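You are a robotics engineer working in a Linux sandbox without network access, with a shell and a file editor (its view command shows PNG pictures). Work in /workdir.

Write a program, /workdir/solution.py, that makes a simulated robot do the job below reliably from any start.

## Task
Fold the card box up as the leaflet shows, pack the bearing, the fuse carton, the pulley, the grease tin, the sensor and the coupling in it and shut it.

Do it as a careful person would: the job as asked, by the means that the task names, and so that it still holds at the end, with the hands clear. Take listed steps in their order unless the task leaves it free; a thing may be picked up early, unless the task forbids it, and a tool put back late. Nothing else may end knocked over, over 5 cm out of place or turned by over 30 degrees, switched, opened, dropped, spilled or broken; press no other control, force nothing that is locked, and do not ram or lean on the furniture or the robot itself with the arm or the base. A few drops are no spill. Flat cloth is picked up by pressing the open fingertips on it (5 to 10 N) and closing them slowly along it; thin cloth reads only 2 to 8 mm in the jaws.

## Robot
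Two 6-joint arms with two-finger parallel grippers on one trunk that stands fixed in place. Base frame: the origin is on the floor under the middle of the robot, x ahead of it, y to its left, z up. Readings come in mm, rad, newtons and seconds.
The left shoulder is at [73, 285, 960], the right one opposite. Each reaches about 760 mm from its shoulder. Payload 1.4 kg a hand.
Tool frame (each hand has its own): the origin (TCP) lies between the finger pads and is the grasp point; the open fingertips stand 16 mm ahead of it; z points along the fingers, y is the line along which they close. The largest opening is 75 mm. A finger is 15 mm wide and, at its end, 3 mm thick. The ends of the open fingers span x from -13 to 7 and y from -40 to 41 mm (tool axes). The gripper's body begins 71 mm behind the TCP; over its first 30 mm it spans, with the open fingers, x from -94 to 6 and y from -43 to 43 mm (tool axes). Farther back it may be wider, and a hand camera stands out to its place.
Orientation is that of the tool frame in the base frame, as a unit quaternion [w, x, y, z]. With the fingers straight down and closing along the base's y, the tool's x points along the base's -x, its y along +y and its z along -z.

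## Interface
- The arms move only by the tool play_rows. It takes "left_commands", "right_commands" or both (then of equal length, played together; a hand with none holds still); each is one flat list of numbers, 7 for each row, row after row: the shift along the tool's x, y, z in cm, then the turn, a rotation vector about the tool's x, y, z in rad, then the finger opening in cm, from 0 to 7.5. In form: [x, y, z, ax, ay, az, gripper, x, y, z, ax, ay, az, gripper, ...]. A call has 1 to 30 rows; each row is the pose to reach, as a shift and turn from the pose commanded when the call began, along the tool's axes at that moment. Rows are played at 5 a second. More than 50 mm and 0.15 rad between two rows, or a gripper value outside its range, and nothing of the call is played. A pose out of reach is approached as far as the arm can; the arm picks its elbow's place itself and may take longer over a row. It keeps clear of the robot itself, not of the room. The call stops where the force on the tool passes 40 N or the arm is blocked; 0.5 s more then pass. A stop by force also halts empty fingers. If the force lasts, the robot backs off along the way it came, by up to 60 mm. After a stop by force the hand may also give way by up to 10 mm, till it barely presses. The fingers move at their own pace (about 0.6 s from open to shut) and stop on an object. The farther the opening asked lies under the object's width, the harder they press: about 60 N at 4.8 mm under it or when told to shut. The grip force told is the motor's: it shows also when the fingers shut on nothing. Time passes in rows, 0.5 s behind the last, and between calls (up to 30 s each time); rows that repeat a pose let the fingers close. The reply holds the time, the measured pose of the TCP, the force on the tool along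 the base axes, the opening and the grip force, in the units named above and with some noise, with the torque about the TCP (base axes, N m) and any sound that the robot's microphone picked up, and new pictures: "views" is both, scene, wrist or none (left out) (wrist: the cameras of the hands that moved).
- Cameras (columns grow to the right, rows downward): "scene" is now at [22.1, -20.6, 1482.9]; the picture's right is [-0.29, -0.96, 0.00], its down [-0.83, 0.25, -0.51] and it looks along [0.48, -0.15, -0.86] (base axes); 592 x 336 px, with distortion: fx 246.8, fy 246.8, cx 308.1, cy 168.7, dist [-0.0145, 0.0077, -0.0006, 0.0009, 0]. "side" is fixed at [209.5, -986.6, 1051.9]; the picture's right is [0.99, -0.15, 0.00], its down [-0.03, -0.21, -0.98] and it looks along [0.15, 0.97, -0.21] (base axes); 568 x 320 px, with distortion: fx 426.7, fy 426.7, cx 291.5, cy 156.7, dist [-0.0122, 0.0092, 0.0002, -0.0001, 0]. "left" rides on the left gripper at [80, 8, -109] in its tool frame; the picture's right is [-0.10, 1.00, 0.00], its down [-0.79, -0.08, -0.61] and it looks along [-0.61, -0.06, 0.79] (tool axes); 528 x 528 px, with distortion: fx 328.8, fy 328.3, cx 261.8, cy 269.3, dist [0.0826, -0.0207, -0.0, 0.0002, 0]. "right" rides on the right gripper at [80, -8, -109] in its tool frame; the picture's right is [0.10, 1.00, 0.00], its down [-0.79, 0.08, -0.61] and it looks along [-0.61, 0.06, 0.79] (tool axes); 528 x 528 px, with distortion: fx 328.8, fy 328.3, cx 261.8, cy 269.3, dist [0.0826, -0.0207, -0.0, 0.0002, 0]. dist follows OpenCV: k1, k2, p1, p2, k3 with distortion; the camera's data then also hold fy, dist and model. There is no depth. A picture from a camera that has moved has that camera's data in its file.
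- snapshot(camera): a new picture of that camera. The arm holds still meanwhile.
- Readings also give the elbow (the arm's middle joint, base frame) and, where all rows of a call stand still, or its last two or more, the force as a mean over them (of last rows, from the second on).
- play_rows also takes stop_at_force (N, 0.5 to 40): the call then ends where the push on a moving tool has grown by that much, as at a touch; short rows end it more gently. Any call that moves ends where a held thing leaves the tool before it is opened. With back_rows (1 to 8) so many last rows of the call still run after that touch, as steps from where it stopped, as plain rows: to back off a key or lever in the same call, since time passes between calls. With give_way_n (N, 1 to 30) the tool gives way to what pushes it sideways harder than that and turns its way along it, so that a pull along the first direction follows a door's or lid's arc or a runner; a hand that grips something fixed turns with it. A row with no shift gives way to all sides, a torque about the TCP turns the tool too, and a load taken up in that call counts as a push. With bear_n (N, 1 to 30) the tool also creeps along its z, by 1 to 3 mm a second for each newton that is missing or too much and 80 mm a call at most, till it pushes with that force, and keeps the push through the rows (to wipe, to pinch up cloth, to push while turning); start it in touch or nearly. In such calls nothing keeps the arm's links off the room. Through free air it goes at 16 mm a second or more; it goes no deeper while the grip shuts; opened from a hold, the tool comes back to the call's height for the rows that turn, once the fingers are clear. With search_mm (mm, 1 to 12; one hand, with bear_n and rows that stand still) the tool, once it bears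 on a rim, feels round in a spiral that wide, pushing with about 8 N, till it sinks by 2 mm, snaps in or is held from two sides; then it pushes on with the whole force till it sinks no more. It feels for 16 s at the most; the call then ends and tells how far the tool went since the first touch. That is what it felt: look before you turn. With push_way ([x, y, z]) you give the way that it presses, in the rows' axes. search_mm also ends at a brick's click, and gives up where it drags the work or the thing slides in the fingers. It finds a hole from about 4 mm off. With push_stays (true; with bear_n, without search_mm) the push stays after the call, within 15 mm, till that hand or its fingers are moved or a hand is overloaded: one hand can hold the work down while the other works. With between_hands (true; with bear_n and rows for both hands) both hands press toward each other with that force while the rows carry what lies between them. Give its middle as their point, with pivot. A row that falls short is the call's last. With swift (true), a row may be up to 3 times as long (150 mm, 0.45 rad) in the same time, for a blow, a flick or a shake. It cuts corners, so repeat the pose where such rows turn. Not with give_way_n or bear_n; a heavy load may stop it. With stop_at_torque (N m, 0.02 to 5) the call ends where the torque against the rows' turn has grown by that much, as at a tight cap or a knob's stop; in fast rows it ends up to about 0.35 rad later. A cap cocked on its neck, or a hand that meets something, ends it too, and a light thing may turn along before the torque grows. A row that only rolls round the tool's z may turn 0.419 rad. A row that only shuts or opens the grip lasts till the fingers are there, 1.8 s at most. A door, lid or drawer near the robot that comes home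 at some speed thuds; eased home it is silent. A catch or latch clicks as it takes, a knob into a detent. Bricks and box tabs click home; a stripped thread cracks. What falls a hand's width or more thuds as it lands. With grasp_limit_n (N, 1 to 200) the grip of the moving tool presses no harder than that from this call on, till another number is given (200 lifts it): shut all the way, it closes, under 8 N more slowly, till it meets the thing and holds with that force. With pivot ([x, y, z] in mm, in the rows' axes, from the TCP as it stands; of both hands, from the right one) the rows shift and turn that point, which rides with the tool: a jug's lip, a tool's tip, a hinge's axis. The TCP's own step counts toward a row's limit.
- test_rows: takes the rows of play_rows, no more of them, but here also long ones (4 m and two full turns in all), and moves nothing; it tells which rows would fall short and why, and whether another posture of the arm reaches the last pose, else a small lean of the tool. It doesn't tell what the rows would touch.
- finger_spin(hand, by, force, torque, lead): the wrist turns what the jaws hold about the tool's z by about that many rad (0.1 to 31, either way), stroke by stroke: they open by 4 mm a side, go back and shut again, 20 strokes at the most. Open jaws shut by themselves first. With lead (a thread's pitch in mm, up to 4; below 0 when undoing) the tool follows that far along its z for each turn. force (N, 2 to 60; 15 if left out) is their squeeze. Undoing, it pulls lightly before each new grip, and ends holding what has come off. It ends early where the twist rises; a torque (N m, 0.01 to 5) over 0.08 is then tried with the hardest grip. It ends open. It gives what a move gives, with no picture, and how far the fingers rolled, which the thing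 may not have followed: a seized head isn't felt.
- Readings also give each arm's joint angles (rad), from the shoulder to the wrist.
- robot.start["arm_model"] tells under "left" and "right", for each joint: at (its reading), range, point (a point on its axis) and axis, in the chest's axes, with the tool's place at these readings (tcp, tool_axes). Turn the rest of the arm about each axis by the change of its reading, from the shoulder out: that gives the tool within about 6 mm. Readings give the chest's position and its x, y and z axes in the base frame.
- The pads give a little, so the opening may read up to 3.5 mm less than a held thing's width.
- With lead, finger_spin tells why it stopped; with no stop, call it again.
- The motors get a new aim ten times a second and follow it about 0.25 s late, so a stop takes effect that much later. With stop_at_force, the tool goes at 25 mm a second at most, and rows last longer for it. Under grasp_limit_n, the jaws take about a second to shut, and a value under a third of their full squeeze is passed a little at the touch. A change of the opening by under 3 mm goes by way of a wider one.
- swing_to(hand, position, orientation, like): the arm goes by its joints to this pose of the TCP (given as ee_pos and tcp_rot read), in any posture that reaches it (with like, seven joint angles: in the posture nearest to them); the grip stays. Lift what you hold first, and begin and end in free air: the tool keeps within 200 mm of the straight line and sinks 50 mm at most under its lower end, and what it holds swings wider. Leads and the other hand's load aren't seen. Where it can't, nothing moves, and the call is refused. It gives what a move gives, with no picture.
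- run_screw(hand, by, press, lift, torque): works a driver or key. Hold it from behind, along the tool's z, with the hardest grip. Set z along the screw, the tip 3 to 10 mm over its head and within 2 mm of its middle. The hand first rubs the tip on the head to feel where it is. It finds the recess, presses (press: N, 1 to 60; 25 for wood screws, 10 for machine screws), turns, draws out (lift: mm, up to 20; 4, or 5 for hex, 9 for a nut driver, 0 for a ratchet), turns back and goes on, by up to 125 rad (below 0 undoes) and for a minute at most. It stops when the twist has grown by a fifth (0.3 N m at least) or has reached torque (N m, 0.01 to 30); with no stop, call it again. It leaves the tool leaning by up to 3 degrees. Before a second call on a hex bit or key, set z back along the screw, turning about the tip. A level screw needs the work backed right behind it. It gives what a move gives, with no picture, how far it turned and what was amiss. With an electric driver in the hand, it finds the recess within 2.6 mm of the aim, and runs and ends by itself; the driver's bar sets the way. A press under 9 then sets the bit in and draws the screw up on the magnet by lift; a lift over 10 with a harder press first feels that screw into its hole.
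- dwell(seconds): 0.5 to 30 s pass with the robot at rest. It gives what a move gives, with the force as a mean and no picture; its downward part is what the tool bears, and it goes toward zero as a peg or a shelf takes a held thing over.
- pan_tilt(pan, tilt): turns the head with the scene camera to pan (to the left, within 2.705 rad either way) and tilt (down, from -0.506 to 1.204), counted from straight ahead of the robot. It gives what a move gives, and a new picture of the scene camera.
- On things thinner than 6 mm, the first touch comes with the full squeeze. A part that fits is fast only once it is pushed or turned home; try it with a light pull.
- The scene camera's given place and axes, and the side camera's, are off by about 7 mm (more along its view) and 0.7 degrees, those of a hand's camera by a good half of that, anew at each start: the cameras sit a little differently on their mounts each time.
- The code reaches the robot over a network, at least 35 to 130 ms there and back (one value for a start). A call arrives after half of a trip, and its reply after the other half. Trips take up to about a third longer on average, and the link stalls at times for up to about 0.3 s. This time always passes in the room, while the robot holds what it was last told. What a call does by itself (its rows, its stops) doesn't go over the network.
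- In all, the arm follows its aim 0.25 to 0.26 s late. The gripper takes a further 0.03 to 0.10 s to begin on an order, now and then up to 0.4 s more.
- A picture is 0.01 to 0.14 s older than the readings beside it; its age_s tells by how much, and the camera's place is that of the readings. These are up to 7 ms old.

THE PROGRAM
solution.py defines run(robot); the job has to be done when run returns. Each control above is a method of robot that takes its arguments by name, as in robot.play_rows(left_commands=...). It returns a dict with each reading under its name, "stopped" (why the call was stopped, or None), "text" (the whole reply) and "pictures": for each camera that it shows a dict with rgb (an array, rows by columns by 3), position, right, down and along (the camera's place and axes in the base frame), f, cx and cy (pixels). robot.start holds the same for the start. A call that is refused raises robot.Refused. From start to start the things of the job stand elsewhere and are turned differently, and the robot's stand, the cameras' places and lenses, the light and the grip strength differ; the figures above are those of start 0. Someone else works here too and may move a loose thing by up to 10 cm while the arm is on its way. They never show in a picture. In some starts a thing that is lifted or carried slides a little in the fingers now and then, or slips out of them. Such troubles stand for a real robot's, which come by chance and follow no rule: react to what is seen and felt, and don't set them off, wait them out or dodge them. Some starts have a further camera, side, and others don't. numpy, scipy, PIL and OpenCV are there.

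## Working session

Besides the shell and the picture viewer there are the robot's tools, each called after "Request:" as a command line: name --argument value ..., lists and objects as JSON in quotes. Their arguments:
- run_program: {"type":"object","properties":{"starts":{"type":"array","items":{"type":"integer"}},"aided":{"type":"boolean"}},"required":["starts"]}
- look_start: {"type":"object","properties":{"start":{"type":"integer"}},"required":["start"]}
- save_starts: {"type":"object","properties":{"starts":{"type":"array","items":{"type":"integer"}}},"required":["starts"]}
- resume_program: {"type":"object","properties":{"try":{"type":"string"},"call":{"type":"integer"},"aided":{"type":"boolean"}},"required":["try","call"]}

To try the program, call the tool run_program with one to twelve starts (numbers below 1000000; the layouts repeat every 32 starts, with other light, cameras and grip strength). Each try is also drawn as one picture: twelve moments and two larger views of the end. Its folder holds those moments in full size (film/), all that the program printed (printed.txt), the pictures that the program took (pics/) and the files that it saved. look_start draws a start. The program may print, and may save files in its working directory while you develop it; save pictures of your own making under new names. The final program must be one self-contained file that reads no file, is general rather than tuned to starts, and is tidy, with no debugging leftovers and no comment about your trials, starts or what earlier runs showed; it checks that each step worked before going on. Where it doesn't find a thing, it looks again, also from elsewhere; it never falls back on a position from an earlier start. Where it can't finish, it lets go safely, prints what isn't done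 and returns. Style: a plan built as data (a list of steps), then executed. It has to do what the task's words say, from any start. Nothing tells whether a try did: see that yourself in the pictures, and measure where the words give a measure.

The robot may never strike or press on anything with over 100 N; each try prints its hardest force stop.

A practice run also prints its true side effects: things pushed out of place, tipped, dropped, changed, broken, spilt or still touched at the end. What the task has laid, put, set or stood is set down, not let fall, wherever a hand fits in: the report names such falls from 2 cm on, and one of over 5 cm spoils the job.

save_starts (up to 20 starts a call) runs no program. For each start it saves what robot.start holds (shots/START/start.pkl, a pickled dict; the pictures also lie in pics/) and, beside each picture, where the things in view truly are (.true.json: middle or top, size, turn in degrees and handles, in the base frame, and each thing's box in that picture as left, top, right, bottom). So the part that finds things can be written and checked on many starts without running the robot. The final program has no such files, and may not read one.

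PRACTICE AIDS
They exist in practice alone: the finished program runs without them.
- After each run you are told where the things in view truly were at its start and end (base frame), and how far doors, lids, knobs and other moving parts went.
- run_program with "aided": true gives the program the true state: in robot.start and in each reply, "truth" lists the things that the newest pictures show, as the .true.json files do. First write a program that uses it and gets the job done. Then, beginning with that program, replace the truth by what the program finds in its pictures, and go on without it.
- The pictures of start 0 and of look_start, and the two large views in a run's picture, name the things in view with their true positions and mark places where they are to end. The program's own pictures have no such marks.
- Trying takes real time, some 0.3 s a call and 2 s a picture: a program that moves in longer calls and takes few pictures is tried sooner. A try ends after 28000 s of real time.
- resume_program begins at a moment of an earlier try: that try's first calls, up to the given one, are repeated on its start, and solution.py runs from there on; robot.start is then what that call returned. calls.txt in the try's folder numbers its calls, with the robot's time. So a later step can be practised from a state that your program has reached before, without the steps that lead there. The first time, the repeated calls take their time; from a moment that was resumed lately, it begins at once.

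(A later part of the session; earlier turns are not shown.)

```bash
cd /workdir; cat /tmp/dry_a.txt; cut -c1-230 runs/061_start30/log.txt | head -150
```

```text
0: DONE 543 1271.9 cpu 106.08645987510681 
18: DONE 530 1243.2 cpu 88.25489115715027 
21: DONE 532 1234.8 cpu 70.33889150619507 
28: DONE 545 1263.2 cpu 76.13406205177307 
4: FAILED could not pack the bearing 442 1021.6 cpu 144.6076099872589 
5: DONE 531 1238.3 cpu 68.46317887306213 
12: DONE 557 1281.8 cpu 86.29866647720337 
8: DONE 564 1318.1 cpu 84.56710052490234 
10: DONE 543 1275.9 cpu 72.47871088981628 
calibrated 43 64.3 {'bearing': '[558 -178 744]', 'fuse carton': '[470 -168 744]', 'pulley': '[548 -258 744]', 'grease tin': '[458 -248 744]', 'sensor': '[538 -338 744]', 'coupling': '[448 -328 744]'} Sighting(score=1.2447308301925
SURVEY 45 t 66 cpu 9 [424 61 -92] [1.6 1.6 0. ]  lying 6 packed 0
== lift the right side
  station [424 61 -92]1.3 1 0.7s
> 45 right p [127 0 33] z [-14 0 -99] x [0 -100 0] hold [-18 0 3] [11 18 -98] [85 -52 0] -20
   settle left [1 -7 12 -6 -4 3] [4 13 8 -9 -9 9] [-2.4 -0.3  0.2] [-0.6 -0.7 -0.9]
   glance 49 left [-0.3 -1.   0. ]
   settle right [4 -5 -1 -1 3 8] [4 13 -8 -9 -9 9] [0.7 2.  2.2] [-0.   1.7 -0.1]
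   glance 53 right [-0.5  1.9 -0. ]
  54 table at [127 -2 2] err [2 -2 -1] felt [0 0 -4] w 47.8 hold [2 0 -2]  box [422 59 741 -92 0]
  55 pry at [112 0 12] err [-3 0 -4] felt [-10 0 3] w 49.0 hold [4 1 -1] side_r:6 box [422 60 741 -92 0]
  58 table at [130 -8 2] err [5 -8 -1] felt [-1 1 -6] w 48.0 hold [1 0 -2]  box [422 60 741 -92 0]
  59 pry at [108 -6 26] err [5 -6 -5] felt [-8 0 1] w 48.7 hold [3 2 -1] side_r:28 box [422 60 741 -92 0]
SURVEY 70 t 123 cpu 14 [422 61 -92] [0.3 1.2 0.1] side_r:9(9) lying 6 packed 0
== lift the right side
  station [422 61 -92]1.3 1 0.6s
> 70 right p [127 0 33] z [-14 0 -99] x [0 -100 0] hold [-18 0 3] [11 18 -98] [85 -52 0] -20
   settle left [2 -6 8 -3 -3 2] [4 13 8 -9 -9 9] [-1.6 -0.6  1. ] [-1.6 -0.6  1. ]
   glance 72 left [ 0.1 -0.4 -0. ]
   settle right [1 -2 -3 -4 -1 5] [4 13 -8 -9 -9 9] [1.9 1.7 1.7] [1.5 1.8 0.9]
   glance 77 right [ 1.4  1.1 -0.1]
  78 table at [128 -4 2] err [3 -4 -1] felt [0 0 -4] w 48.0 hold [1 -6 -2] side_r:9 box [422 60 741 -92 0]
  79 pry at [109 -3 16] err [-6 -3 0] felt [-10 0 3] w 49.0 hold [4 -5 -1] side_r:21 box [422 60 741 -92 0]
  82 table at [129 -8 2] err [4 -8 -1] felt [-1 1 -5] w 48.0 hold [1 -6 -2] side_r:10 box [422 60 741 -92 0]
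  83 pry at [102 -7 29] err [-2 -7 -2] felt [-7 1 2] w 48.7 hold [2 -4 -1] side_r:41 box [422 60 741 -92 0]
SURVEY 94 t 179 cpu 17 [422 61 -92] [0.5 1.4 0.1] side_r:17(17) ear_fl:3(-0) lying 6 packed 0
== raise the right side
  station [422 61 -92]1.3 1 0.8s
> 94 right p [158 30 45] z [-42 0 -91] x [0 -100 0] hold [-36 0 4] [11 18 -98] [-51 -83 -21] -20
   settle left [2 -4 5 -3 -2 -5] [4 13 8 -9 -9 -9] [-0.8 -0.4  0.5] [-0.8 -0.4  0.5]
   glance 96 left [-0.5 -0.7  0. ]
   settle right [2 -8 11 -6 0 0] [4 13 8 -9 -8 9] [-1.6  0.5  0.7] [-1.6  0.5  0.7]
   glance 99 right [1.7 0.2 0.2]
  104 reached 138.4 at [65 29 25] err [6 -1 4] felt [-4 0 -6] w 0.0 hold [1 -4 -1] side_r:138 ear_br:-8 box [422 60 741 -92 0]
SURVEY 115 t 234 cpu 21 [424 63 -92] [1.6 2.5 0.2] side_r:81(82) lying 6 packed 0
== lift the left side
  station [424 63 -92]1.1 1 0.7s
> 115 left p [-127 0 33] z [14 0 -99] x [0 -100 0] hold [36 -44 4] [-15 14 -98] [2 -99 -15] -20
   settle right [5 0 -2 3 0 6] [4 13 8 -9 -4 9] [-1.6  1.7  0.3] [-0.9  0.8  0.1]
   glance 118 right [ 0.5 -0.5 -0.2]
   settle left [3 -13 7 -9 0 7] [4 13 -8 -9 -9 9] [ 1.4 -1.9  3.2] [-0.4 -0.6 -1.4]
   glance 123 left [-1.  -1.3  0. ]
  124 table at [-126 -2 4] err [-1 -2 1] felt [1 0 -7] w 47.8 hold [0 -6 -5] side_r:82 box [422 60 741 -92 0]
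  125 pry at [-110 2 16] err [5 2 -2] felt [10 0 1] w 48.7 hold [-2 -2 -3] side_l:11 side_r:82 box [423 58 741 -93 0]
  128 table at [-126 -2 5] err [-1 -2 -1] felt [0 0 -6] w 47.8 hold [1 -5 -5] side_r:82 box [423 58 741 -93 0]
  129 pry at [-58 1 45] err [45 1 11] felt [0 0 -2] w 48.0 hold [-1 -2 -3] side_r:82 box [424 56 741 -94 0]
  131 table at [-125 -1 4] err [0 -1 -1] felt [0 0 -6] w 47.8 hold [2 -5 -4] side_r:82 box [424 56 741 -94 0]
  132 pry at [-59 -4 32] err [56 -4 14] felt [1 1 1] w 48.0 hold [0 -2 -3] side_r:82 box [424 55 741 -95 0]
  134 table at [-127 -1 4] err [-2 -1 -1] felt [0 0 -6] w 47.8 hold [2 -5 -4] side_r:82 box [424 55 741 -95 0]
  135 pry at [-59 -2 33] err [56 -2 14] felt [1 1 0] w 48.0 hold [0 -2 -3] side_r:82 box [424 54 741 -95 0]
  137 table at [-126 -2 4] err [-1 -2 -1] felt [0 0 -5] w 47.8 hold [2 -5 -4] side_r:82 box [424 54 741 -95 0]
  138 pry at [-58 -4 33] err [58 -4 15] felt [1 1 1] w 48.0 hold [0 -2 -3] side_r:82 box [424 54 741 -95 0]
  140 table at [-125 -2 4] err [0 -2 -1] felt [0 0 -6] w 47.8 hold [3 -5 -5] side_r:82 box [424 54 741 -95 0]
  141 pry at [-62 -3 32] err [53 -3 14] felt [2 1 0] w 48.0 hold [0 -2 -3] side_r:82 box [424 54 741 -95 0]
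  143 table at [-125 -2 4] err [0 -2 -1] felt [0 0 -6] w 47.8 hold [3 -5 -4] side_r:82 box [424 54 741 -95 0]
  144 pry at [-59 -4 33] err [56 -4 15] felt [1 1 0] w 48.0 hold [1 -2 -3] side_r:82 box [425 53 741 -95 0]
  146 table at [-124 -2 4] err [0 -2 -1] felt [0 0 -6] w 47.8 hold [3 -5 -4] side_r:82 box [425 53 741 -95 0]
  147 pry at [-58 -4 33] err [57 -4 15] felt [1 1 1] w 48.0 hold [1 -2 -3] side_r:82 box [425 52 741 -96 0]
## lift the left side: the edge of the side_l keeps slipping
SURVEY 158 t 340 cpu 26 [426 54 -96] [1.9 2.1 0.4] side_r:80(82) ear_br:-5(-1) lying 6 packed 0
== lift the left side
  station [426 54 -96]1.1 1 0.8s
> 158 left p [-127 0 33] z [14 0 -99] x [0 -100 0] hold [36 -44 4] [-16 13 -98] [7 -99 -15] -20
   settle right [4 -6 6 -3 0 2] [4 13 8 -9 -4 9] [-1.6  0.9  1.2] [-1.8 -0.1 -1.8]
   glance 162 right [-0.4  0.1 -0. ]
   settle left [3 -2 -3 2 0 4] [4 13 -8 -9 -9 9] [ 0.6 -1.3  1.4] [ 2.4 -1.5  1. ]
   glance 167 left [-0.1 -2.1 -0.2]
  168 table at [-126 -2 4] err [-1 -2 1] felt [0 0 -5] w 47.8 hold [-1 -6 -5] side_r:82 box [424 52 741 -96 0]
  169 pry at [-60 -7 25] err [56 -7 7] felt [0 1 5] w 48.0 hold [-2 -3 -3] side_r:82 box [425 47 741 -98 0]
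  171 table at [-125 -2 4] err [0 -2 -1] felt [0 0 -4] w 47.8 hold [1 -5 -4] side_r:82 box [425 47 741 -98 0]
  172 pry at [-56 -7 29] err [59 -7 11] felt [0 1 3] w 48.0 hold [-2 -3 -3] side_r:82 box [426 46 741 -99 0]
  174 table at [-124 -1 4] err [1 -1 -1] felt [0 0 -5] w 47.8 hold [1 -5 -4] side_r:82 box [426 46 741 -99 0]
  175 pry at [-58 -5 30] err [57 -5 12] felt [1 1 2] w 48.0 hold [-1 -3 -3] side_r:82 box [426 45 741 -99 0]
  177 table at [-123 -4 4] err [1 -4 -1] felt [0 0 -4] w 47.8 hold [1 -5 -4] side_r:82 box [426 45 741 -99 0]
  178 pry at [-57 -6 31] err [58 -6 12] felt [0 1 2] w 48.0 hold [-1 -3 -3] side_r:82 box [426 45 741 -99 0]
  180 table at [-125 -3 4] err [0 -3 -1] felt [0 0 -5] w 47.8 hold [2 -5 -4] side_r:82 box [426 45 741 -99 0]
  181 pry at [-58 -4 29] err [57 -4 11] felt [1 1 2] w 48.0 hold [-1 -3 -3] side_r:82 box [426 44 741 -99 0]
  183 table at [-126 -2 4] err [-1 -2 -1] felt [0 0 -5] w 47.8 hold [2 -5 -4] side_r:82 box [426 44 741 -99 0]
  184 pry at [-55 -5 31] err [60 -5 13] felt [0 1 2] w 48.0 hold [0 -3 -3] side_r:82 box [426 44 741 -99 0]
  186 table at [-125 -2 4] err [0 -2 -1] felt [0 0 -5] w 47.8 hold [2 -5 -4] side_r:82 box [426 44 741 -99 0]
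  187 pry at [-58 -6 29] err [57 -6 11] felt [0 1 1] w 48.0 hold [0 -3 -3] side_r:82 box [426 43 741 -100 0]
  189 table at [-125 -2 4] err [0 -2 -1] felt [0 0 -5] w 47.8 hold [2 -5 -4] side_r:82 box [426 43 741 -99 0]
  190 pry at [-60 -4 29] err [55 -4 11] felt [1 1 1] w 48.0 hold [0 -3 -3] side_r:82 box [426 43 741 -100 0]
## lift the left side: the edge of the side_l keeps slipping
SURVEY 201 t 442 cpu 31 [427 44 -100] [1.1 1.9 0.3] side_r:81(82) lying 6 packed 0
== lift the left side
  station [427 44 -100]1.2 1 0.8s
> 201 left p [-127 0 33] z [14 0 -99] x [0 -100 0] hold [36 0 3] [-17 13 -98] [60 80 0] -20
   settle right [4 -1 -3 2 -7 8] [4 13 8 -9 -3 9] [-2.1  2.5  0.6] [-1.9  1.  -0.7]
   glance 205 right [0.4 0.4 0.1]
   settle left [-3 0 2 1 -1 -2] [4 13 -8 -9 -9 9] [-0.5  1.2 -0.3] [-0.5  1.2 -0.3]
   glance 208 left [-0.7 -0.6 -0.1]
  209 table at [-126 1 4] err [-1 1 1] felt [0 0 -6] w 47.8 hold [-1 -10 -6] side_r:82 box [426 42 741 -100 0]
  210 pry at [-111 -1 15] err [4 -1 -3] felt [10 0 3] w 49.0 hold [-5 -7 -3] side_l:11 side_r:82 box [426 42 741 -100 0]
  213 table at [-123 -1 4] err [2 -1 -1] felt [0 0 -4] w 47.8 hold [-1 -10 -6] side_r:82 box [426 42 741 -100 0]
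  214 pry at [-50 -2 46] err [53 -2 13] felt [-1 1 0] w 48.0 hold [-4 -7 -4] side_r:82 box [426 42 741 -100 0]
  216 table at [-122 -1 4] err [3 -1 -1] felt [0 0 -4] w 47.8 hold [-1 -10 -6] side_r:82 box [426 42 741 -100 0]
  217 pry at [-69 -3 28] err [46 -3 10] felt [2 0 2] w 48.0 hold [-4 -6 -3] side_r:82 box [426 42 741 -100 0]
  219 table at [-122 -2 4] err [3 -2 -1] felt [0 0 -4] w 47.8 hold [0 -10 -6] side_r:82 box [426 42 741 -100 0]
  220 pry at [-110 -2 16] err [5 -2 -3] felt [10 0 2] w 48.7 hold [-4 -7 -3] side_l:11 side_r:82 box [426 42 741 -100 0]
  223 table at [-124 -3 5] err [1 -3 -1] felt [0 0 -5] w 47.8 hold [-1 -10 -6] side_r:82 box [426 41 741 -100 0]
  224 pry at [-52 -1 46] err [51 -1 13] felt [-1 1 -1] w 48.0 hold [-3 -7 -4] side_r:82 box [426 41 741 -100 0]
  226 table at [-125 -2 4] err [0 -2 -1] felt [0 0 -4] w 47.8 hold [-1 -9 -5] side_r:82 box [426 41 741 -100 0]
  227 pry at [-109 -1 17] err [6 -1 -1] felt [10 0 2] w 49.0 hold [-3 -7 -3] side_l:12 side_r:82 box [426 41 741 -100 0]
  230 table at [-125 -1 5] err [0 -1 -1] felt [0 0 -5] w 47.8 hold [0 -9 -5] side_r:82 box [426 41 741 -100 0]
  231 pry at [-51 -3 44] err [52 -3 11] felt [-1 0 0] w 48.0 hold [-3 -7 -4] side_r:82 box [426 41 741 -100 0]
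  233 table at [-123 -1 5] err [2 -1 -1] felt [0 0 -4] w 47.8 hold [0 -10 -6] side_r:82 box [426 41 741 -100 0]
  234 pry at [-58 -7 28] err [57 -7 10] felt [1 1 3] w 48.0 hold [-3 -7 -3] side_r:82 box [426 41 741 -100 0]
## lift the left side: the edge of the side_l keeps slipping
SURVEY 245 t 561 cpu 35 [427 42 -100] [1.4 1.3 0.1] side_r:80(82) lying 6 packed 0
== lift the left side
  station [427 42 -100]1.2 1 0.7s
> 245 left p [-127 0 33] z [14 0 -99] x [0 -100 0] hold [36 0 3] [-17 13 -98] [60 80 0] -20
   settle right [0 -9 0 5 -7 -1] [4 13 8 -9 -3 9] [-0.5  1.1  3.3] [-1.2 -1.  -2.3]
   glance 249 right [-1.6  1.1  0.2]
   settle left [2 -2 0 0 -1 6] [4 13 -8 -9 -9 9] [-0.2 -1.4  0.8] [-0.2 -1.4  0.8]
   glance 252 left [ 0.3 -2.3 -0.2]
  253 table at [-124 1 5] err [1 1 1] felt [0 0 -6] w 47.8 hold [-1 -6 -6] side_r:82 box [426 41 741 -100 0]
  254 pry at [-112 0 16] err [4 0 -3] felt [10 0 3] w 49.0 hold [-4 -2 -3] side_l:11 side_r:82 box [426 41 741 -100 0]
  257 table at [-124 0 5] err [1 0 -1] felt [0 0 -6] w 47.8 hold [0 -6 -6] side_r:82 box [426 40 741 -100 0]
  258 pry at [-51 0 47] err [52 0 14] felt [-1 0 -1] w 48.0 hold [-4 -2 -4] side_r:82 box [426 40 741 -100 0]
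  260 table at [-123 -1 5] err [2 -1 -1] felt [0 0 -5] w 47.8 hold [-1 -5 -6] side_r:82 box [426 40 741 -100 0]
  261 pry at [-111 0 16] err [4 0 -2] felt [10 0 1] w 49.0 hold [-4 -2 -3] side_l:12 side_r:82 box [426 40 741 -100 0]
  264 table at [-127 -1 5] err [-2 -1 -1] felt [0 0 -5] w 47.8 hold [-1 -5 -5] side_r:82 box [426 39 741 -100 0]
  265 pry at [-58 -2 44] err [45 -2 10] felt [0 1 1] w 48.0 hold [-3 -2 -3] side_r:82 side_l:7 box [426 39 741 -100 0]
  267 table at [-123 -1 4] err [2 -1 -2] felt [0 0 -4] w 47.8 hold [0 -5 -6] side_l:7 side_r:82 box [426 39 741 -100 0]
  268 pry at [-106 0 22] err [9 0 4] felt [10 0 0] w 48.7 hold [-3 -2 -3] side_l:27 side_r:82 box [426 39 741 -100 0]
  271 table at [-124 -3 4] err [1 -3 -1] felt [0 0 -5] w 47.8 hold [0 -5 -6] side_l:14 side_r:82 box [426 39 741 -100 0]
  272 pry at [-85 -2 40] err [18 -2 7] felt [5 0 -1] w 48.2 hold [-2 -3 -4] side_l:64 side_r:82 box [426 39 741 -100 0]
SURVEY 283 t 662 cpu 39 [428 40 -100] [1.7 0.8 0.1] side_r:82(82) side_l:29(30) lying 6 packed 0
== raise the left side
  station [428 40 -100]0.7 1 0.5s
> 283 left p [-158 0 46] z [57 0 -82] x [0 -100 0] hold [0 0 4] [-17 13 -98] [12 -98 -15] -20
   settle right [4 -5 4 -2 -2 5] [4 13 8 -9 -4 9] [-1.8  1.7  1.2] [-1.  -0.  -0.7]
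   glance 287 right [-0.6  0.4 -0. ]
   settle left [5 1 -13 11 1 -2] [4 13 8 -9 -9 -7] [ 1.  -1.9  2.5] [-2.8 -0.4 -2.9]
   glance 292 left [-0.4 -1.4 -0.3]
  297 reached 137.2 at [-68 -2 22] err [-12 -2 6] felt [6 0 -9] w 0.0 hold [0 -5 -5] side_l:140 side_r:82 ear_bl:-11 ear_fl:-11 box [426 38 741 -100 0]
SURVEY 308 t 721 cpu 42 [427 38 -100] [ 0.8  1.3 -0.1] side_r:81(82) side_l:82(83) lying 6 packed 0
== fold the back right ear in
  station [427 38 -100]1.0 1 0.4s
> 308 right p [105 109 80] z [-24 19 -95] x [36 -89 -27] hold [-36 -44 5] [17 37 -91] [36 -89 -29] -12
   settle left [-5 0 1 0 -6 1] [4 13 8 -9 -3 9] [0.2 0.8 0.1] [0.2 0.8 0.1]
   glance 310 left [ 0.9 -0.9 -0. ]
   settle right [0 0 -3 4 1 4] [4 13 -8 -9 -9 9] [-0.  -0.1  0.6] [-0.  -0.1  0.6]
   glance 313 right [-0.5  2.3 -0.1]
  315 twisted at [79 41 29] err [5 -1 -3] felt [0 0 -1] w 13.0 hold [1 -1 0] ear_br:146 side_r:78 side_l:83 box [426 38 741 -100 0]
SURVEY 326 t 776 cpu 46 [428 39 -101] [1.6 2.2 0.4] side_r:79(81) side_l:82(83) ear_br:88(86) lying 6 packed 0
== fold the front right ear in
  station [428 39 -101]1.1 1 0.7s
```

```bash
cd /workdir; sed -n '150,400p' runs/061_start30/log.txt | grep -v "settle\|glance\|station" | sed 's/side_[rl]:[78][0-9]//g; s/ear_..:8[0-9]//g; s/ 741 / /' | tr -s ' ' | cut -c1-150 | head -70; echo; grep -v "settle\|glance\|station" runs/061_start1/log.txt | sed 's/side_[rl]:[78][0-9]//g; s/ear_..:8[0-9]//g; s/ 741 / /' | tr -s ' ' | cut -c1-150 | head -42
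```

```text
> 326 right p [107 -109 79] z [-27 -19 -95] x [35 89 -28] hold [-36 0 5] [48 -1 -88] [-41 -89 -21] -12
 335 twisted at [76 -42 30] err [2 0 -1] felt [1 1 0] w 13.0 hold [2 0 0] ear_fr:138 box [426 38 -101 0]
SURVEY 346 t 834 cpu 49 [426 40 -100] [ 0.5 1.6 -0.4] (82) (83) (81) (86) lying 6 packed 0
== fold the front left ear in
> 346 left p [-102 -109 80] z [15 0 -99] x [-76 64 -11] hold [36 22 5] [-56 -13 -82] [73 -55 -41] -12
## fold the front left ear in: the box is not where it was
SURVEY 359 t 864 cpu 57 [402 105 -98] [1. 3.2 0.2] (82) (83) (81) (86) lying 6 packed 0
== fold the front left ear in
> 359 right p [95 0 86] z [-11 0 -99] x [0 -100 0]
 364 pinched at [97 -8 27] err [2 -8 -4] felt [1 1 3] w 2.2 box [400 99 -97 0]
 365 slid at [196 49 30] err [2 -5 -3] felt [0 1 1] w 2.2 box [418 -3 743 -82 1]
## fold the front left ear in: the box had to be slid to a better place
SURVEY 374 t 914 cpu 76 [419 -2 -82] [ 1.1 0.8 -0.3] (82) (83) (81) (86) lying 6 packed 0
== fold the front left ear in
> 374 left p [-104 -109 80] z [23 -19 -95] x [-36 89 -26] hold [54 0 5] [-22 35 -91] [-26 -92 -29] -12
## fold the front left ear in: the box is not where it was
SURVEY 386 t 940 cpu 80 [412 45 -89] [-0.1 2.3 0. ] (82) (82) (81) (86) lying 6 packed 0
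== fold the front left ear in
> 386 left p [-105 -109 80] z [30 -15 -94] x [-61 73 -31] hold [54 0 4] [-14 15 -98] [-4 -99 -15] -12
## fold the front left ear in: the box is not where it was
SURVEY 399 t 968 cpu 84 [403 91 -91] [0.8 1.1 0. ] (82) (82) (81) lying 6 packed 0
== fold the front left ear in
> 399 left p [-106 -109 80] z [18 0 -98] x [-66 74 -12] hold [36 22 5] [-56 -10 -82] [70 -59 -41] -12
 408 twisted at [-77 -43 33] err [-4 -1 1] felt [-1 1 -1] w 13.0 hold [2 -7 -3] ear_fl:141 box [402 90 -91 0]
SURVEY 419 t 1025 cpu 89 [405 92 -91] [ 1.6 2.1 -0.5] (82) (83) (81) (84) (86) lying 6 packed 0
== fold the back left ear in
> 419 left p [-103 109 80] z [21 19 -96] x [-37 -89 -26] hold [36 -22 5] [-43 36 -83] [0 -92 -40] -12
 426 twisted at [-78 41 31] err [-5 -2 0] felt [-1 -1 1] w 12.0 hold [1 -6 -3] ear_bl:143 box [402 89 -91 0]
 !! 427 ['stopped in row 5 (left hand): the held thing left the tool; the commanded pose is now the measured one']
SURVEY 438 t 1085 cpu 94 [404 90 -91] [ 2.2 1.3 -0.5] (82) (80) (81) (83) (86) (85) lying 6 packed 0
== lift the front wall
> 438 right p [96 0 86] z [-14 0 -99] x [0 -100 0]
 443 pinched at [94 -1 33] err [-1 -1 2] felt [0 0 0] w 2.2 box [402 92 742 -91 0]
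 444 slid at [91 5 34] err [-1 -1 2] felt [0 0 0] w 2.2 box [431 92 742 -106 0]
## lift the front wall: the box had to be slid to a better place
SURVEY 453 t 1124 cpu 104 [430 94 -106] [-1.6 1.9 0.1] (81) (80) (81) (83) (86) (85) lying 6 packed 0
== lift the front wall
> 453 left p [0 -164 33] z [0 14 -99] x [100 0 0] hold [0 0 4] [-29 -12 -95] [33 -94 2] -20
 463 table at [-3 -158 5] err [-3 4 1] felt [1 0 -7] w 47.5 hold [0 2 -6] box [432 92 -106 0]
 !! 464 ['stopped in row 13 (left hand): the arm was blocked (hand on something outside); the commanded pose is now the measured one']
## lift the front wall: stopped in row 13 (left hand): the arm was blocked (hand on something outside); the commanded pose is now the measured one
SURVEY 474 t 1173 cpu 110 [431 95 -106] [-0.7 2.2 0.1] (81) (80) (81) (83) (86) (85) lying 6 packed 0
== lift the front wall
> 474 left p [0 -164 33] z [0 14 -99] x [100 0 0] hold [0 0 4] [-29 -12 -95] [33 -94 2] -20
 484 table at [-3 -159 4] err [-3 3 1] felt [1 1 -8] w 47.5 hold [4 2 -5] box [432 93 -106 0]
 !! 485 ['stopped in row 13 (left hand): the arm was blocked (hand on something outside); the commanded pose is now the measured one']
## lift the front wall: stopped in row 13 (left hand): the arm was blocked (hand on something outside); the commanded pose is now the measured one
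SURVEY 495 t 1221 cpu 117 [434 96 -106] [ 0.9 2.3 -0.2] (81) (80) (81) (83) (86) (85) lid:-6 wing_l:5 tuck:11 lying 6 packed 0
== lift the front wall
> 495 left p [0 -164 33] z [0 14 -99] x [100 0 0] hold [0 0 4] [-29 -12 -95] [33 -94 2] -20
 505 table at [-3 -160 4] err [-3 2 1] felt [2 1 -9] w 47.5 hold [1 -3 -4] box [433 94 -106 0]
 !! 506 ['stopped in row 13 (left hand): the arm was blocked (hand on something outside); the commanded pose is now the measured one']
## lift the front wall: stopped in row 13 (left hand): the arm was blocked (hand on something outside); the commanded pose is now the measured one
SURVEY 516 t 1269 cpu 122 [434 98 -107] [-0.1 2.8 -0.5] (81) (80) (81) (83) (86) (85) lying 6 packed 0
== lift the front wall
> 516 left p [0 -164 33] z [0 14 -99] x [100 0 0] hold [0 0 4] [-29 -13 -95] [34 -94 2] -20
 526 table at [-2 -161 4] err [-2 1 1] felt [1 0 -5] w 47.5 hold [0 -1 -5] box [435 96 -107 0]
 !! 527 ['stopped in row 13 (left hand): the arm was blocked (hand on something outside); the commanded pose is now the measured one']
## lift the front wall: stopped in row 13 (left hand): the arm was blocked (hand on something outside); the commanded pose is now the measured one
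SURVEY 537 t 1317 cpu 129 [436 100 -107] [1. 2.6 0.3] (81) (80) (81) (83) (86) (85) inner:4(1) lying 6 packed 0
FAILED could not lift the front wall

calibrated 43 66.9 {'bearing': '[472 -328 744]', 'fuse carton': '[485 -238 744]', 'pulley': '[392 -318 744]', 'grease tin': '[402 -228 744]', 'sensor'
SURVEY 45 t 69 cpu 9 [309 75 -76] [2.4 2.1 0.1] lying 6 packed 0
== lift the right side
> 45 right p [127 0 33] z [-14 0 -99] x [0 -100 0] hold [-18 0 3] [17 12 -98] [56 -83 0] -20
 53 table at [125 -1 3] err [0 -1 -1] felt [0 0 -4] w 47.9 hold [0 0 -2] box [307 73 -76 0]
 54 pry at [112 0 14] err [-3 0 -3] felt [-10 0 4] w 49.0 hold [2 1 -1] side_r:10 box [307 73 -76 0]
 57 table at [126 -3 3] err [1 -3 -1] felt [0 0 -3] w 47.9 hold [0 0 -2] box [307 73 -76 0]
 58 pry at [55 7 47] err [-48 7 16] felt [0 0 1] w 47.9 hold [1 2 -1] box [307 73 -76 0]
 60 table at [124 -2 3] err [-1 -2 -1] felt [0 0 -4] w 47.9 hold [0 0 -2] box [307 73 -76 0]
 61 pry at [111 -1 15] err [-4 -1 -2] felt [-10 0 3] w 49.0 hold [2 1 -1] side_r:11 box [307 73 -76 0]
 64 table at [126 -2 3] err [1 -2 -1] felt [0 0 -4] w 47.9 hold [-1 0 -2] box [307 74 -76 0]
 65 pry at [57 10 49] err [-46 10 17] felt [0 0 0] w 47.9 hold [1 1 -1] box [307 74 -76 0]
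 67 table at [124 -4 3] err [-1 -4 -1] felt [0 0 -4] w 47.9 hold [-1 0 -2] box [307 74 -76 0]
 68 pry at [111 -2 13] err [-4 -2 -4] felt [-10 0 4] w 49.0 hold [2 1 -1] side_r:10 box [307 74 -76 0]
 71 table at [126 -2 3] err [1 -2 -1] felt [0 0 -4] w 47.9 hold [-1 1 -2] box [307 74 -76 0]
 72 pry at [56 8 49] err [-47 8 17] felt [0 0 0] w 47.9 hold [1 1 -1] box [307 74 -76 0]
 74 table at [125 -1 3] err [0 -1 -1] felt [0 0 -5] w 47.9 hold [-1 0 -2] box [307 74 -76 0]
 75 pry at [111 0 15] err [-5 0 -2] felt [-10 0 3] w 49.0 hold [1 1 -1] side_r:11 box [307 74 -75 0]
 78 table at [125 -3 3] err [0 -3 -1] felt [0 0 -4] w 47.9 hold [-2 1 -2] box [308 75 -75 0]
 79 pry at [55 7 48] err [-48 7 17] felt [1 0 1] w 47.9 hold [0 2 -1] box [308 75 -75 0]
## lift the right side: the edge of the side_r keeps slipping
SURVEY 90 t 194 cpu 14 [309 77 -76] [ 1.4 1.6 -0.6] ear_bl:-4(0) lid:-3 lying 6 packed 0
== lift the right side
> 90 right p [127 0 33] z [-14 0 -99] x [0 -100 0] hold [-18 0 3] [17 12 -98] [56 -83 0] -20
 100 table at [125 2 3] err [0 2 0] felt [0 0 -6] w 47.9 hold [-3 -3 -2] box [308 75 -75 0]
 101 pry at [112 4 16] err [-4 4 -1] felt [-11 0 1] w 49.0 hold [-1 -2 -1] side_r:13 box [308 75 -75 0]
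 104 table at [126 1 3] err [1 1 -1] felt [0 0 -6] w 47.9 hold [-3 -3 -2] box [308 75 -75 0]
 105 pry at [54 13 52] err [-49 13 20] felt [-1 0 -2] w 47.9 hold [-2 -2 -1] box [308 75 -75 0]
 107 table at [124 2 3] err [-1 2 -1] felt [0 0 -6] w 47.9 hold [-4 -2 -2] box [308 75 -75 0]
 108 pry at [112 4 17] err [-4 4 0] felt [-11 0 1] w 49.0 hold [-1 -2 -1] side_r:13 box [308 75 -75 0]
 111 table at [126 2 3] err [1 2 -1] felt [0 0 -6] w 47.9 hold [-4 -2 -2] box [308 75 -75 0]
 112 pry at [54 13 52] err [-49 13 20] felt [-1 0 -2] w 47.9 hold [-2 -1 -1] box [308 75 -75 0]
 114 table at [124 1 3] err [-1 1 -1] felt [0 0 -6] w 47.9 hold [-4 -2 -2] box [308 75 -75 0]
 115 pry at [77 3 25] err [-38 3 8] felt [-4 1 2] w 47.9 hold [-1 -2 -1] box [308 75 -75 0]
 117 table at [124 1 3] err [-1 1 -1] felt [0 0 -6] w 47.9 hold [-4 -2 -2] box [308 75 -75 0]
 118 pry at [111 2 17] err [-4 2 -1] felt [-11 0 1] w 49.0 hold [-1 -1 -1] side_r:13 box [308 75 -75 0]
 121 table at [126 3 3] err [1 3 -1] felt [-1 0 -6] w 47.9 hold [-4 -2 -2] box [308 75 -75 0]
 122 pry at [54 12 51] err [-49 12 19] felt [0 0 -1] w 47.9 hold [-2 -2 -1] box [308 75 -75 0]
 124 table at [125 3 3] err [0 3 -1] felt [0 0 -7] w 47.9 hold [-4 -2 -2] box [308 75 -75 0]
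 125 pry at [75 6 26] err [-40 6 9] felt [-4 1 1] w 47.9 hold [-1 -2 -1] box [308 76 -75 0]
## lift the right side: the edge of the side_r keeps slipping
SURVEY 136 t 312 cpu 19 [310 78 -75] [ 2.4 2.9 -0.2] lying 6 packed 0
```

```bash
cd /workdir; grep -v "settle\|glance\|station" runs/061_start2/log.txt | sed 's/side_[rl]:[78][0-9]//g; s/ear_..:8[0-9]//g; s/ 741 / /' | tr -s ' ' | cut -c1-150 | head -75; grep -n "def pry" -A32 old/*.py | head -90
```

```text
calibrated 43 65.7 {'bearing': '[312 -130 744]', 'fuse carton': '[310 -220 744]', 'pulley': '[392 -132 744]', 'grease tin': '[390 -222 744]', 'sensor'
SURVEY 44 t 66 cpu 9 [347 159 -64] [-1.8 7.2 0.3] lying 6 packed 0
== lift the right side
> 44 right p [127 0 33] z [-14 0 -99] x [0 -100 0] hold [-36 -22 4] [16 13 -98] [-12 -98 -15] -20
 !! 47 ["left hand out of reach, approached as far as the arm can: row 8 (row 8: the arm would meet the robot's body; short by 20.0 mm and 0.07 rad)"]
## lift the right side: a pose was out of reach
SURVEY 56 t 93 cpu 13 [343 161 -64] [-2.2 7.8 -0. ] lying 6 packed 0
== lift the right side
> 56 right p [127 0 33] z [-14 0 -99] x [0 -100 0] hold [-36 0 4] [16 13 -98] [-11 -98 -15] -20
 65 table at [125 -4 4] err [0 -4 0] felt [0 0 -4] w 48.0 hold [-1 1 -2] box [345 153 -64 0]
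 66 pry at [111 -3 15] err [-4 -3 -2] felt [-10 0 0] w 48.8 hold [2 1 -2] side_r:11 box [345 153 -64 0]
 69 table at [124 -4 4] err [-1 -4 -1] felt [0 0 -4] w 48.0 hold [-1 2 -2] box [344 154 -64 0]
 70 pry at [102 -4 36] err [-2 -4 4] felt [-8 1 -1] w 48.6 hold [0 1 -2] side_r:40 box [344 154 -64 0]
SURVEY 81 t 151 cpu 17 [342 161 -64] [-2.1 7. 0. ] side_r:15(16) lying 6 packed 0
== raise the right side
> 81 right p [158 0 45] z [-57 0 -82] x [0 -100 0] hold [0 0 4] [16 13 -98] [-11 -98 -15] -20
 95 reached 137.2 at [66 -5 24] err [9 -5 6] felt [-4 1 -6] w 0.0 hold [0 1 -3] side_r:139 ear_fr:-10 ear_br:-10 box [344 154 -64 0]
SURVEY 106 t 209 cpu 20 [343 161 -64] [-1.4 6.6 0. ] (83) top:4(0) inner:4(0) lying 6 packed 0
== lift the left side
> 106 left p [-127 20 33] z [14 0 -99] x [0 -100 0] hold [36 0 4] [-11 18 -98] [-23 -96 -15] -20
 116 table at [-133 22 1] err [-8 2 -2] felt [1 -1 -2] w 48.0 hold [-2 -2 -3] box [344 154 -64 0]
 117 pry at [-69 42 34] err [46 22 19] felt [2 0 3] w 48.0 hold [-4 -2 -2] box [344 154 -64 0]
 119 table at [-129 22 2] err [-4 2 -1] felt [0 0 0] w 48.0 hold [-2 -2 -2] box [344 154 -64 0]
 120 pry at [-72 38 31] err [43 18 15] felt [2 0 6] w 48.0 hold [-4 -2 -2] box [344 154 -64 0]
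 122 table at [-129 21 2] err [-4 1 -1] felt [0 0 -1] w 48.0 hold [-3 -2 -3] box [344 154 -64 0]
 123 pry at [-72 37 31] err [43 17 15] felt [1 0 7] w 48.0 hold [-4 -2 -2] box [345 154 -64 0]
 125 table at [-130 21 2] err [-5 1 -1] felt [1 0 -1] w 48.0 hold [-1 -1 -3] box [345 154 -64 0]
 126 pry at [-72 39 33] err [44 19 17] felt [2 0 5] w 48.0 hold [-4 -2 -2] box [345 154 -64 0]
 128 table at [-131 22 1] err [-6 2 -1] felt [1 -1 -2] w 48.0 hold [-2 -2 -3] box [345 154 -64 0]
 129 pry at [-70 40 33] err [45 20 18] felt [2 0 4] w 48.0 hold [-4 -2 -2] box [345 154 -64 0]
 131 table at [-130 22 2] err [-5 2 -1] felt [1 -1 -2] w 48.0 hold [-2 -2 -3] box [345 154 -64 0]
 132 pry at [-69 42 35] err [47 22 19] felt [2 0 3] w 48.0 hold [-4 -2 -2] box [345 154 -64 0]
 134 table at [-130 22 2] err [-5 2 -1] felt [0 0 -1] w 48.0 hold [-2 -2 -3] box [345 154 -64 0]
 135 pry at [-70 39 33] err [46 19 17] felt [1 0 6] w 48.0 hold [-5 -2 -2] box [345 154 -65 0]
 137 table at [-130 21 1] err [-5 1 -1] felt [0 0 -1] w 48.0 hold [-2 -2 -3] box [345 154 -65 0]
 138 pry at [-70 40 33] err [46 20 17] felt [1 0 6] w 48.0 hold [-4 -2 -2] box [345 154 -65 0]
## lift the left side: the edge of the side_l keeps slipping
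SURVEY 149 t 315 cpu 25 [341 162 -65] [-3.6 8. 0.4] (83) lying 6 packed 0
== lift the left side
> 149 left p [-127 20 33] z [14 0 -99] x [0 -100 0] hold [36 0 4] [-11 17 -98] [-21 -97 -15] -20
 159 table at [-133 25 1] err [-8 5 -2] felt [2 -1 -4] w 48.0 hold [3 0 -3] box [345 154 -65 0]
 160 pry at [-70 43 34] err [45 23 19] felt [3 0 2] w 48.0 hold [1 0 -2] box [346 154 -65 0]
 162 table at [-130 26 2] err [-5 6 -1] felt [1 -1 -5] w 48.0 hold [3 -1 -3] box [346 154 -65 0]
 163 pry at [-78 37 28] err [37 17 13] felt [3 0 5] w 48.0 hold [2 0 -2] box [346 154 -65 0]
 165 table at [-130 25 2] err [-5 5 -1] felt [1 -1 -5] w 48.0 hold [4 0 -3] box [346 154 -65 0]
 166 pry at [-70 40 34] err [46 20 19] felt [2 0 2] w 48.0 hold [2 0 -2] box [346 154 -65 0]
 168 table at [-130 25 1] err [-5 5 -1] felt [1 -1 -4] w 48.0 hold [4 0 -2] box [346 154 -65 0]
 169 pry at [-70 43 34] err [46 23 19] felt [3 0 2] w 48.0 hold [2 0 -2] box [346 154 -65 0]
 171 table at [-130 25 2] err [-5 5 -1] felt [1 -1 -5] w 48.0 hold [4 0 -3] box [346 154 -65 0]
 172 pry at [-67 44 35] err [48 24 20] felt [2 0 2] w 48.0 hold [2 0 -2] box [346 154 -66 0]
 174 table at [-129 25 2] err [-4 5 -1] felt [1 -1 -4] w 48.0 hold [4 0 -3] box [346 154 -66 0]
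 175 pry at [-67 43 34] err [48 23 19] felt [2 0 2] w 48.0 hold [2 0 -2] box [347 154 -66 0]
 177 table at [-130 26 2] err [-5 6 -1] felt [1 -1 -5] w 48.0 hold [4 0 -3] box [347 154 -66 0]
 178 pry at [-109 28 18] err [6 8 2] felt [10 -1 4] w 48.8 hold [2 0 -2] side_l:16 box [347 154 -66 0]
 181 table at [-134 27 2] err [-9 7 -1] felt [2 -1 -6] w 48.0 hold [5 0 -2] side_l:3 box [348 153 -66 0]
 182 pry at [-99 28 34] err [4 8 4] felt [8 0 1] w 48.6 hold [4 0 -2] side_l:42 box [348 153 -66 0]
SURVEY 193 t 428 cpu 29 [345 160 -66] [-3.2 7.5 -0.4] (82) side_l:17(17) lying 6 packed 0
== raise the left side
> 193 left p [-158 0 46] z [57 0 -82] x [52 -77 36] hold [0 0 4] [-12 17 -98] [-19 -97 -15] -20
 !! 202 ['stopped in row 6 (left hand): the force on the tool passed its limit at 40 N (the readings are from after the stop); the commanded pose is n
## raise the left side: stopped in row 6 (left hand): the force on the tool passed its limit at 40 N (the readings are from after the stop); the comma
SURVEY 212 t 469 cpu 33 [345 161 -66] [-1.8 7.9 0.6] (82) side_l:16(17) lying 6 packed 0
== raise the left side
> 212 left p [-158 0 46] z [57 0 -82] x [52 -77 36] hold [0 0 4] [-12 17 -98] [-19 -97 -15] -20
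 223 reached 139.9 at [-65 -2 23] err [-4 -2 -2] felt [6 -1 -7] w 0.0 hold [2 -2 -3] side_l:140 ear_fl:-12 ear_bl:-11 box [348 152 -67 0]
SURVEY 234 t 527 cpu 37 [346 159 -67] [-2.4 6.7 0.4] (82) (83) lying 6 packed 0
== fold the back right ear in
> 234 left p [96 0 86] z [-15 0 -99] x [0 -100 0]
 239 pinched at [93 -5 31] err [-3 -5 0] felt [0 0 1] w 2.2 box [347 155 742 -67 0]
 240 slid at [153 -34 32] err [-3 -3 0] felt [0 0 0] w 2.2 box [393 95 742 -97 1]
## fold the back right ear in: the box had to be slid to a better place
SURVEY 249 t 562 cpu 40 [391 102 -97] [-1.8 6.8 0.3] (81) (83) inner:3 lying 6 packed 0
== fold the back right ear in
> 249 right p [105 109 80] z [-24 19 -95] x [36 -89 -27] hold [-36 -44 5] [17 37 -91] [38 -88 -29] -12
 260 twisted at [81 41 26] err [7 -1 -6] felt [1 -1 2] w 12.8 hold [0 -7 -1] ear_br:143 box [389 96 -98 0]
```

```bash
cd /workdir; ls old old/*; grep -n -i "def " dev/e_exp.py; grep -l "pry" runs/*/printed.txt | tr '\n' ' '; grep -v "settle\|glance\|station" runs/061_start2/log.txt | sed 's/side_[rl]:[78][0-9]//g; s/ear_..:8[0-9]//g; s/ 741 / /' | tr -s ' ' | cut -c1-170 | sed -n '76,130p' | grep -A14 "lift the front" | head -36
```

```text
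old/c_see0.py
old/x_dev.py

old:
c_see0.py
src_ctx1
x_dev.py

old/src_ctx1:
a_math.py
b_box.py
c_shape.py
d_move.py
e_cell.py
g_fold.py
h_pack.py
11:    def __init__(self, robot):
17:    def __getstate__(self):
20:    def call(self, name, **kw):
30:    def mark(self, name=''):
37:    def resume(cls, robot, path):
46:    def play(self, goals, grips={}, **kw):
54:    def path(self, hand, poses, step=25., box=True):
66:    def joint_path(self, hand, p, R, box=True):
77:    def go(self, hand, *poses, grip=None, step=25., box=True, **kw):
80:    def swing(self, hand, p, R, grip=None, box=True):
83:    def at(self, hand):
87:    def say(self, hand, note=''):
91:    def told(self):
96:    def look(self, camera):
104:    def park(self, hands=HANDS):
107:    def calibrate(self):
129:def lean_tool(out, lean, x):
137:def load(c, hand, F):
143:def felt(c, hand):
148:def hold(c, hand, p, R, grip, F=10):
155:def press(c, hand, F, n=1, move=None):
165:def both(c, h, p, R, F, step=3):
169:def now(c, name):
173:def stroke(c, h, way, **kw):
190:def send(c, h, cmd, grips, **kw):
200:def stroke(c, h, way, step=8, **kw):
213:def hold(c, hand, p, R, grip, F=10):
219:def unhold(c, hand, up=60):
runs/016_start30/printed.txt runs/017_start30/printed.txt runs/025_start30/printed.txt runs/026_start30/printed.txt runs/027_start30/printed.txt runs/029_start30/printed.txt runs/030_start30/printed.txt runs/032_start30/printed.txt runs/036_start30/printed.txt == lift the front wall
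> 338 right p [97 0 86] z [-17 0 -99] x [0 -100 0]
 343 pinched at [97 -4 29] err [0 -4 -2] felt [1 0 2] w 2.2 box [385 105 -93 0]
 344 slid at [108 62 30] err [1 -1 -2] felt [0 0 0] w 2.2 box [461 89 742 -100 0]
## lift the front wall: the box had to be slid to a better place
SURVEY 353 t 843 cpu 67 [458 96 -100] [-2.6 7.1 0.3] (81) (80) (82) (80) (84) (88) lying 6 packed 0
== lift the front wall
> 353 left p [-20 -164 33] z [0 14 -99] x [100 0 0] hold [54 22 4] [-17 12 -98] [80 -57 -21] -20
 363 table at [-22 -161 3] err [-2 1 -1] felt [0 0 -4] w 47.3 hold [1 -2 -2] box [461 89 -100 0]
 !! 364 ['stopped in row 13 (left hand): the arm was blocked (hand on something outside); the commanded pose is now the measured one']
## lift the front wall: stopped in row 13 (left hand): the arm was blocked (hand on something outside); the commanded pose is now the measured one
SURVEY 374 t 891 cpu 72 [461 96 -100] [-2.2 7.6 0.2] (81) (80) (82) (79) (84) (88) lying 6 packed 0
== lift the front wall
> 374 left p [0 -164 33] z [0 14 -99] x [100 0 0] hold [36 0 4] [-30 -8 -95] [80 -57 -21] -20
 384 table at [-2 -162 3] err [-2 0 -1] felt [0 0 -5] w 47.5 hold [-1 0 -3] ear_fl:79 box [463 88 -100 0]
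 !! 385 ['stopped in row 13 (left hand): the arm was blocked (hand on something outside); the commanded pose is now the measured one']
## lift the front wall: stopped in row 13 (left hand): the arm was blocked (hand on something outside); the commanded pose is now the measured one
SURVEY 395 t 940 cpu 78 [462 97 -100] [-1.7 7.5 0.1] (81) (80) (82) ear_fl:77(79) (84) (88) lying 6 packed 0
== lift the front wall
> 395 left p [-20 -164 33] z [0 14 -99] x [100 0 0] hold [54 22 4] [-17 12 -98] [80 -57 -21] -20
 405 table at [-21 -163 2] err [-1 -1 -1] felt [0 0 -3] w 47.3 hold [3 0 -3] ear_fl:79 box [464 89 -100 0]
 !! 406 ['stopped in row 13 (left hand): the arm was blocked (hand on something outside); the commanded pose is now the measured one']
## lift the front wall: stopped in row 13 (left hand): the arm was blocked (hand on something outside); the commanded pose is now the measured one
SURVEY 416 t 989 cpu 83 [462 96 -100] [-2.7 7.6 0.2] (81) (80) (82) (79) (84) (88) lying 6 packed 0
== lift the front wall
> 416 left p [-20 -164 33] z [0 14 -99] x [100 0 0] hold [54 22 4] [-17 12 -98] [79 -57 -21] -20
 426 table at [-21 -163 2] err [-1 -1 -1] felt [0 0 -4] w 47.3 hold [3 0 -2] ear_fl:79 box [465 88 -100 0]
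 !! 427 ['stopped in row 13 (left hand): the arm was blocked (hand on something outside); the commanded pose is now the measured one']
## lift the front wall: stopped in row 13 (left hand): the arm was blocked (hand on something outside); the commanded pose is now the measured one
SURVEY 437 t 1039 cpu 88 [465 96 -100] [-1.9 7.7 0.2] (80) (80) (82) (79) (84) (88) lying 6 packed 0
FAILED could not lift the front wall
```

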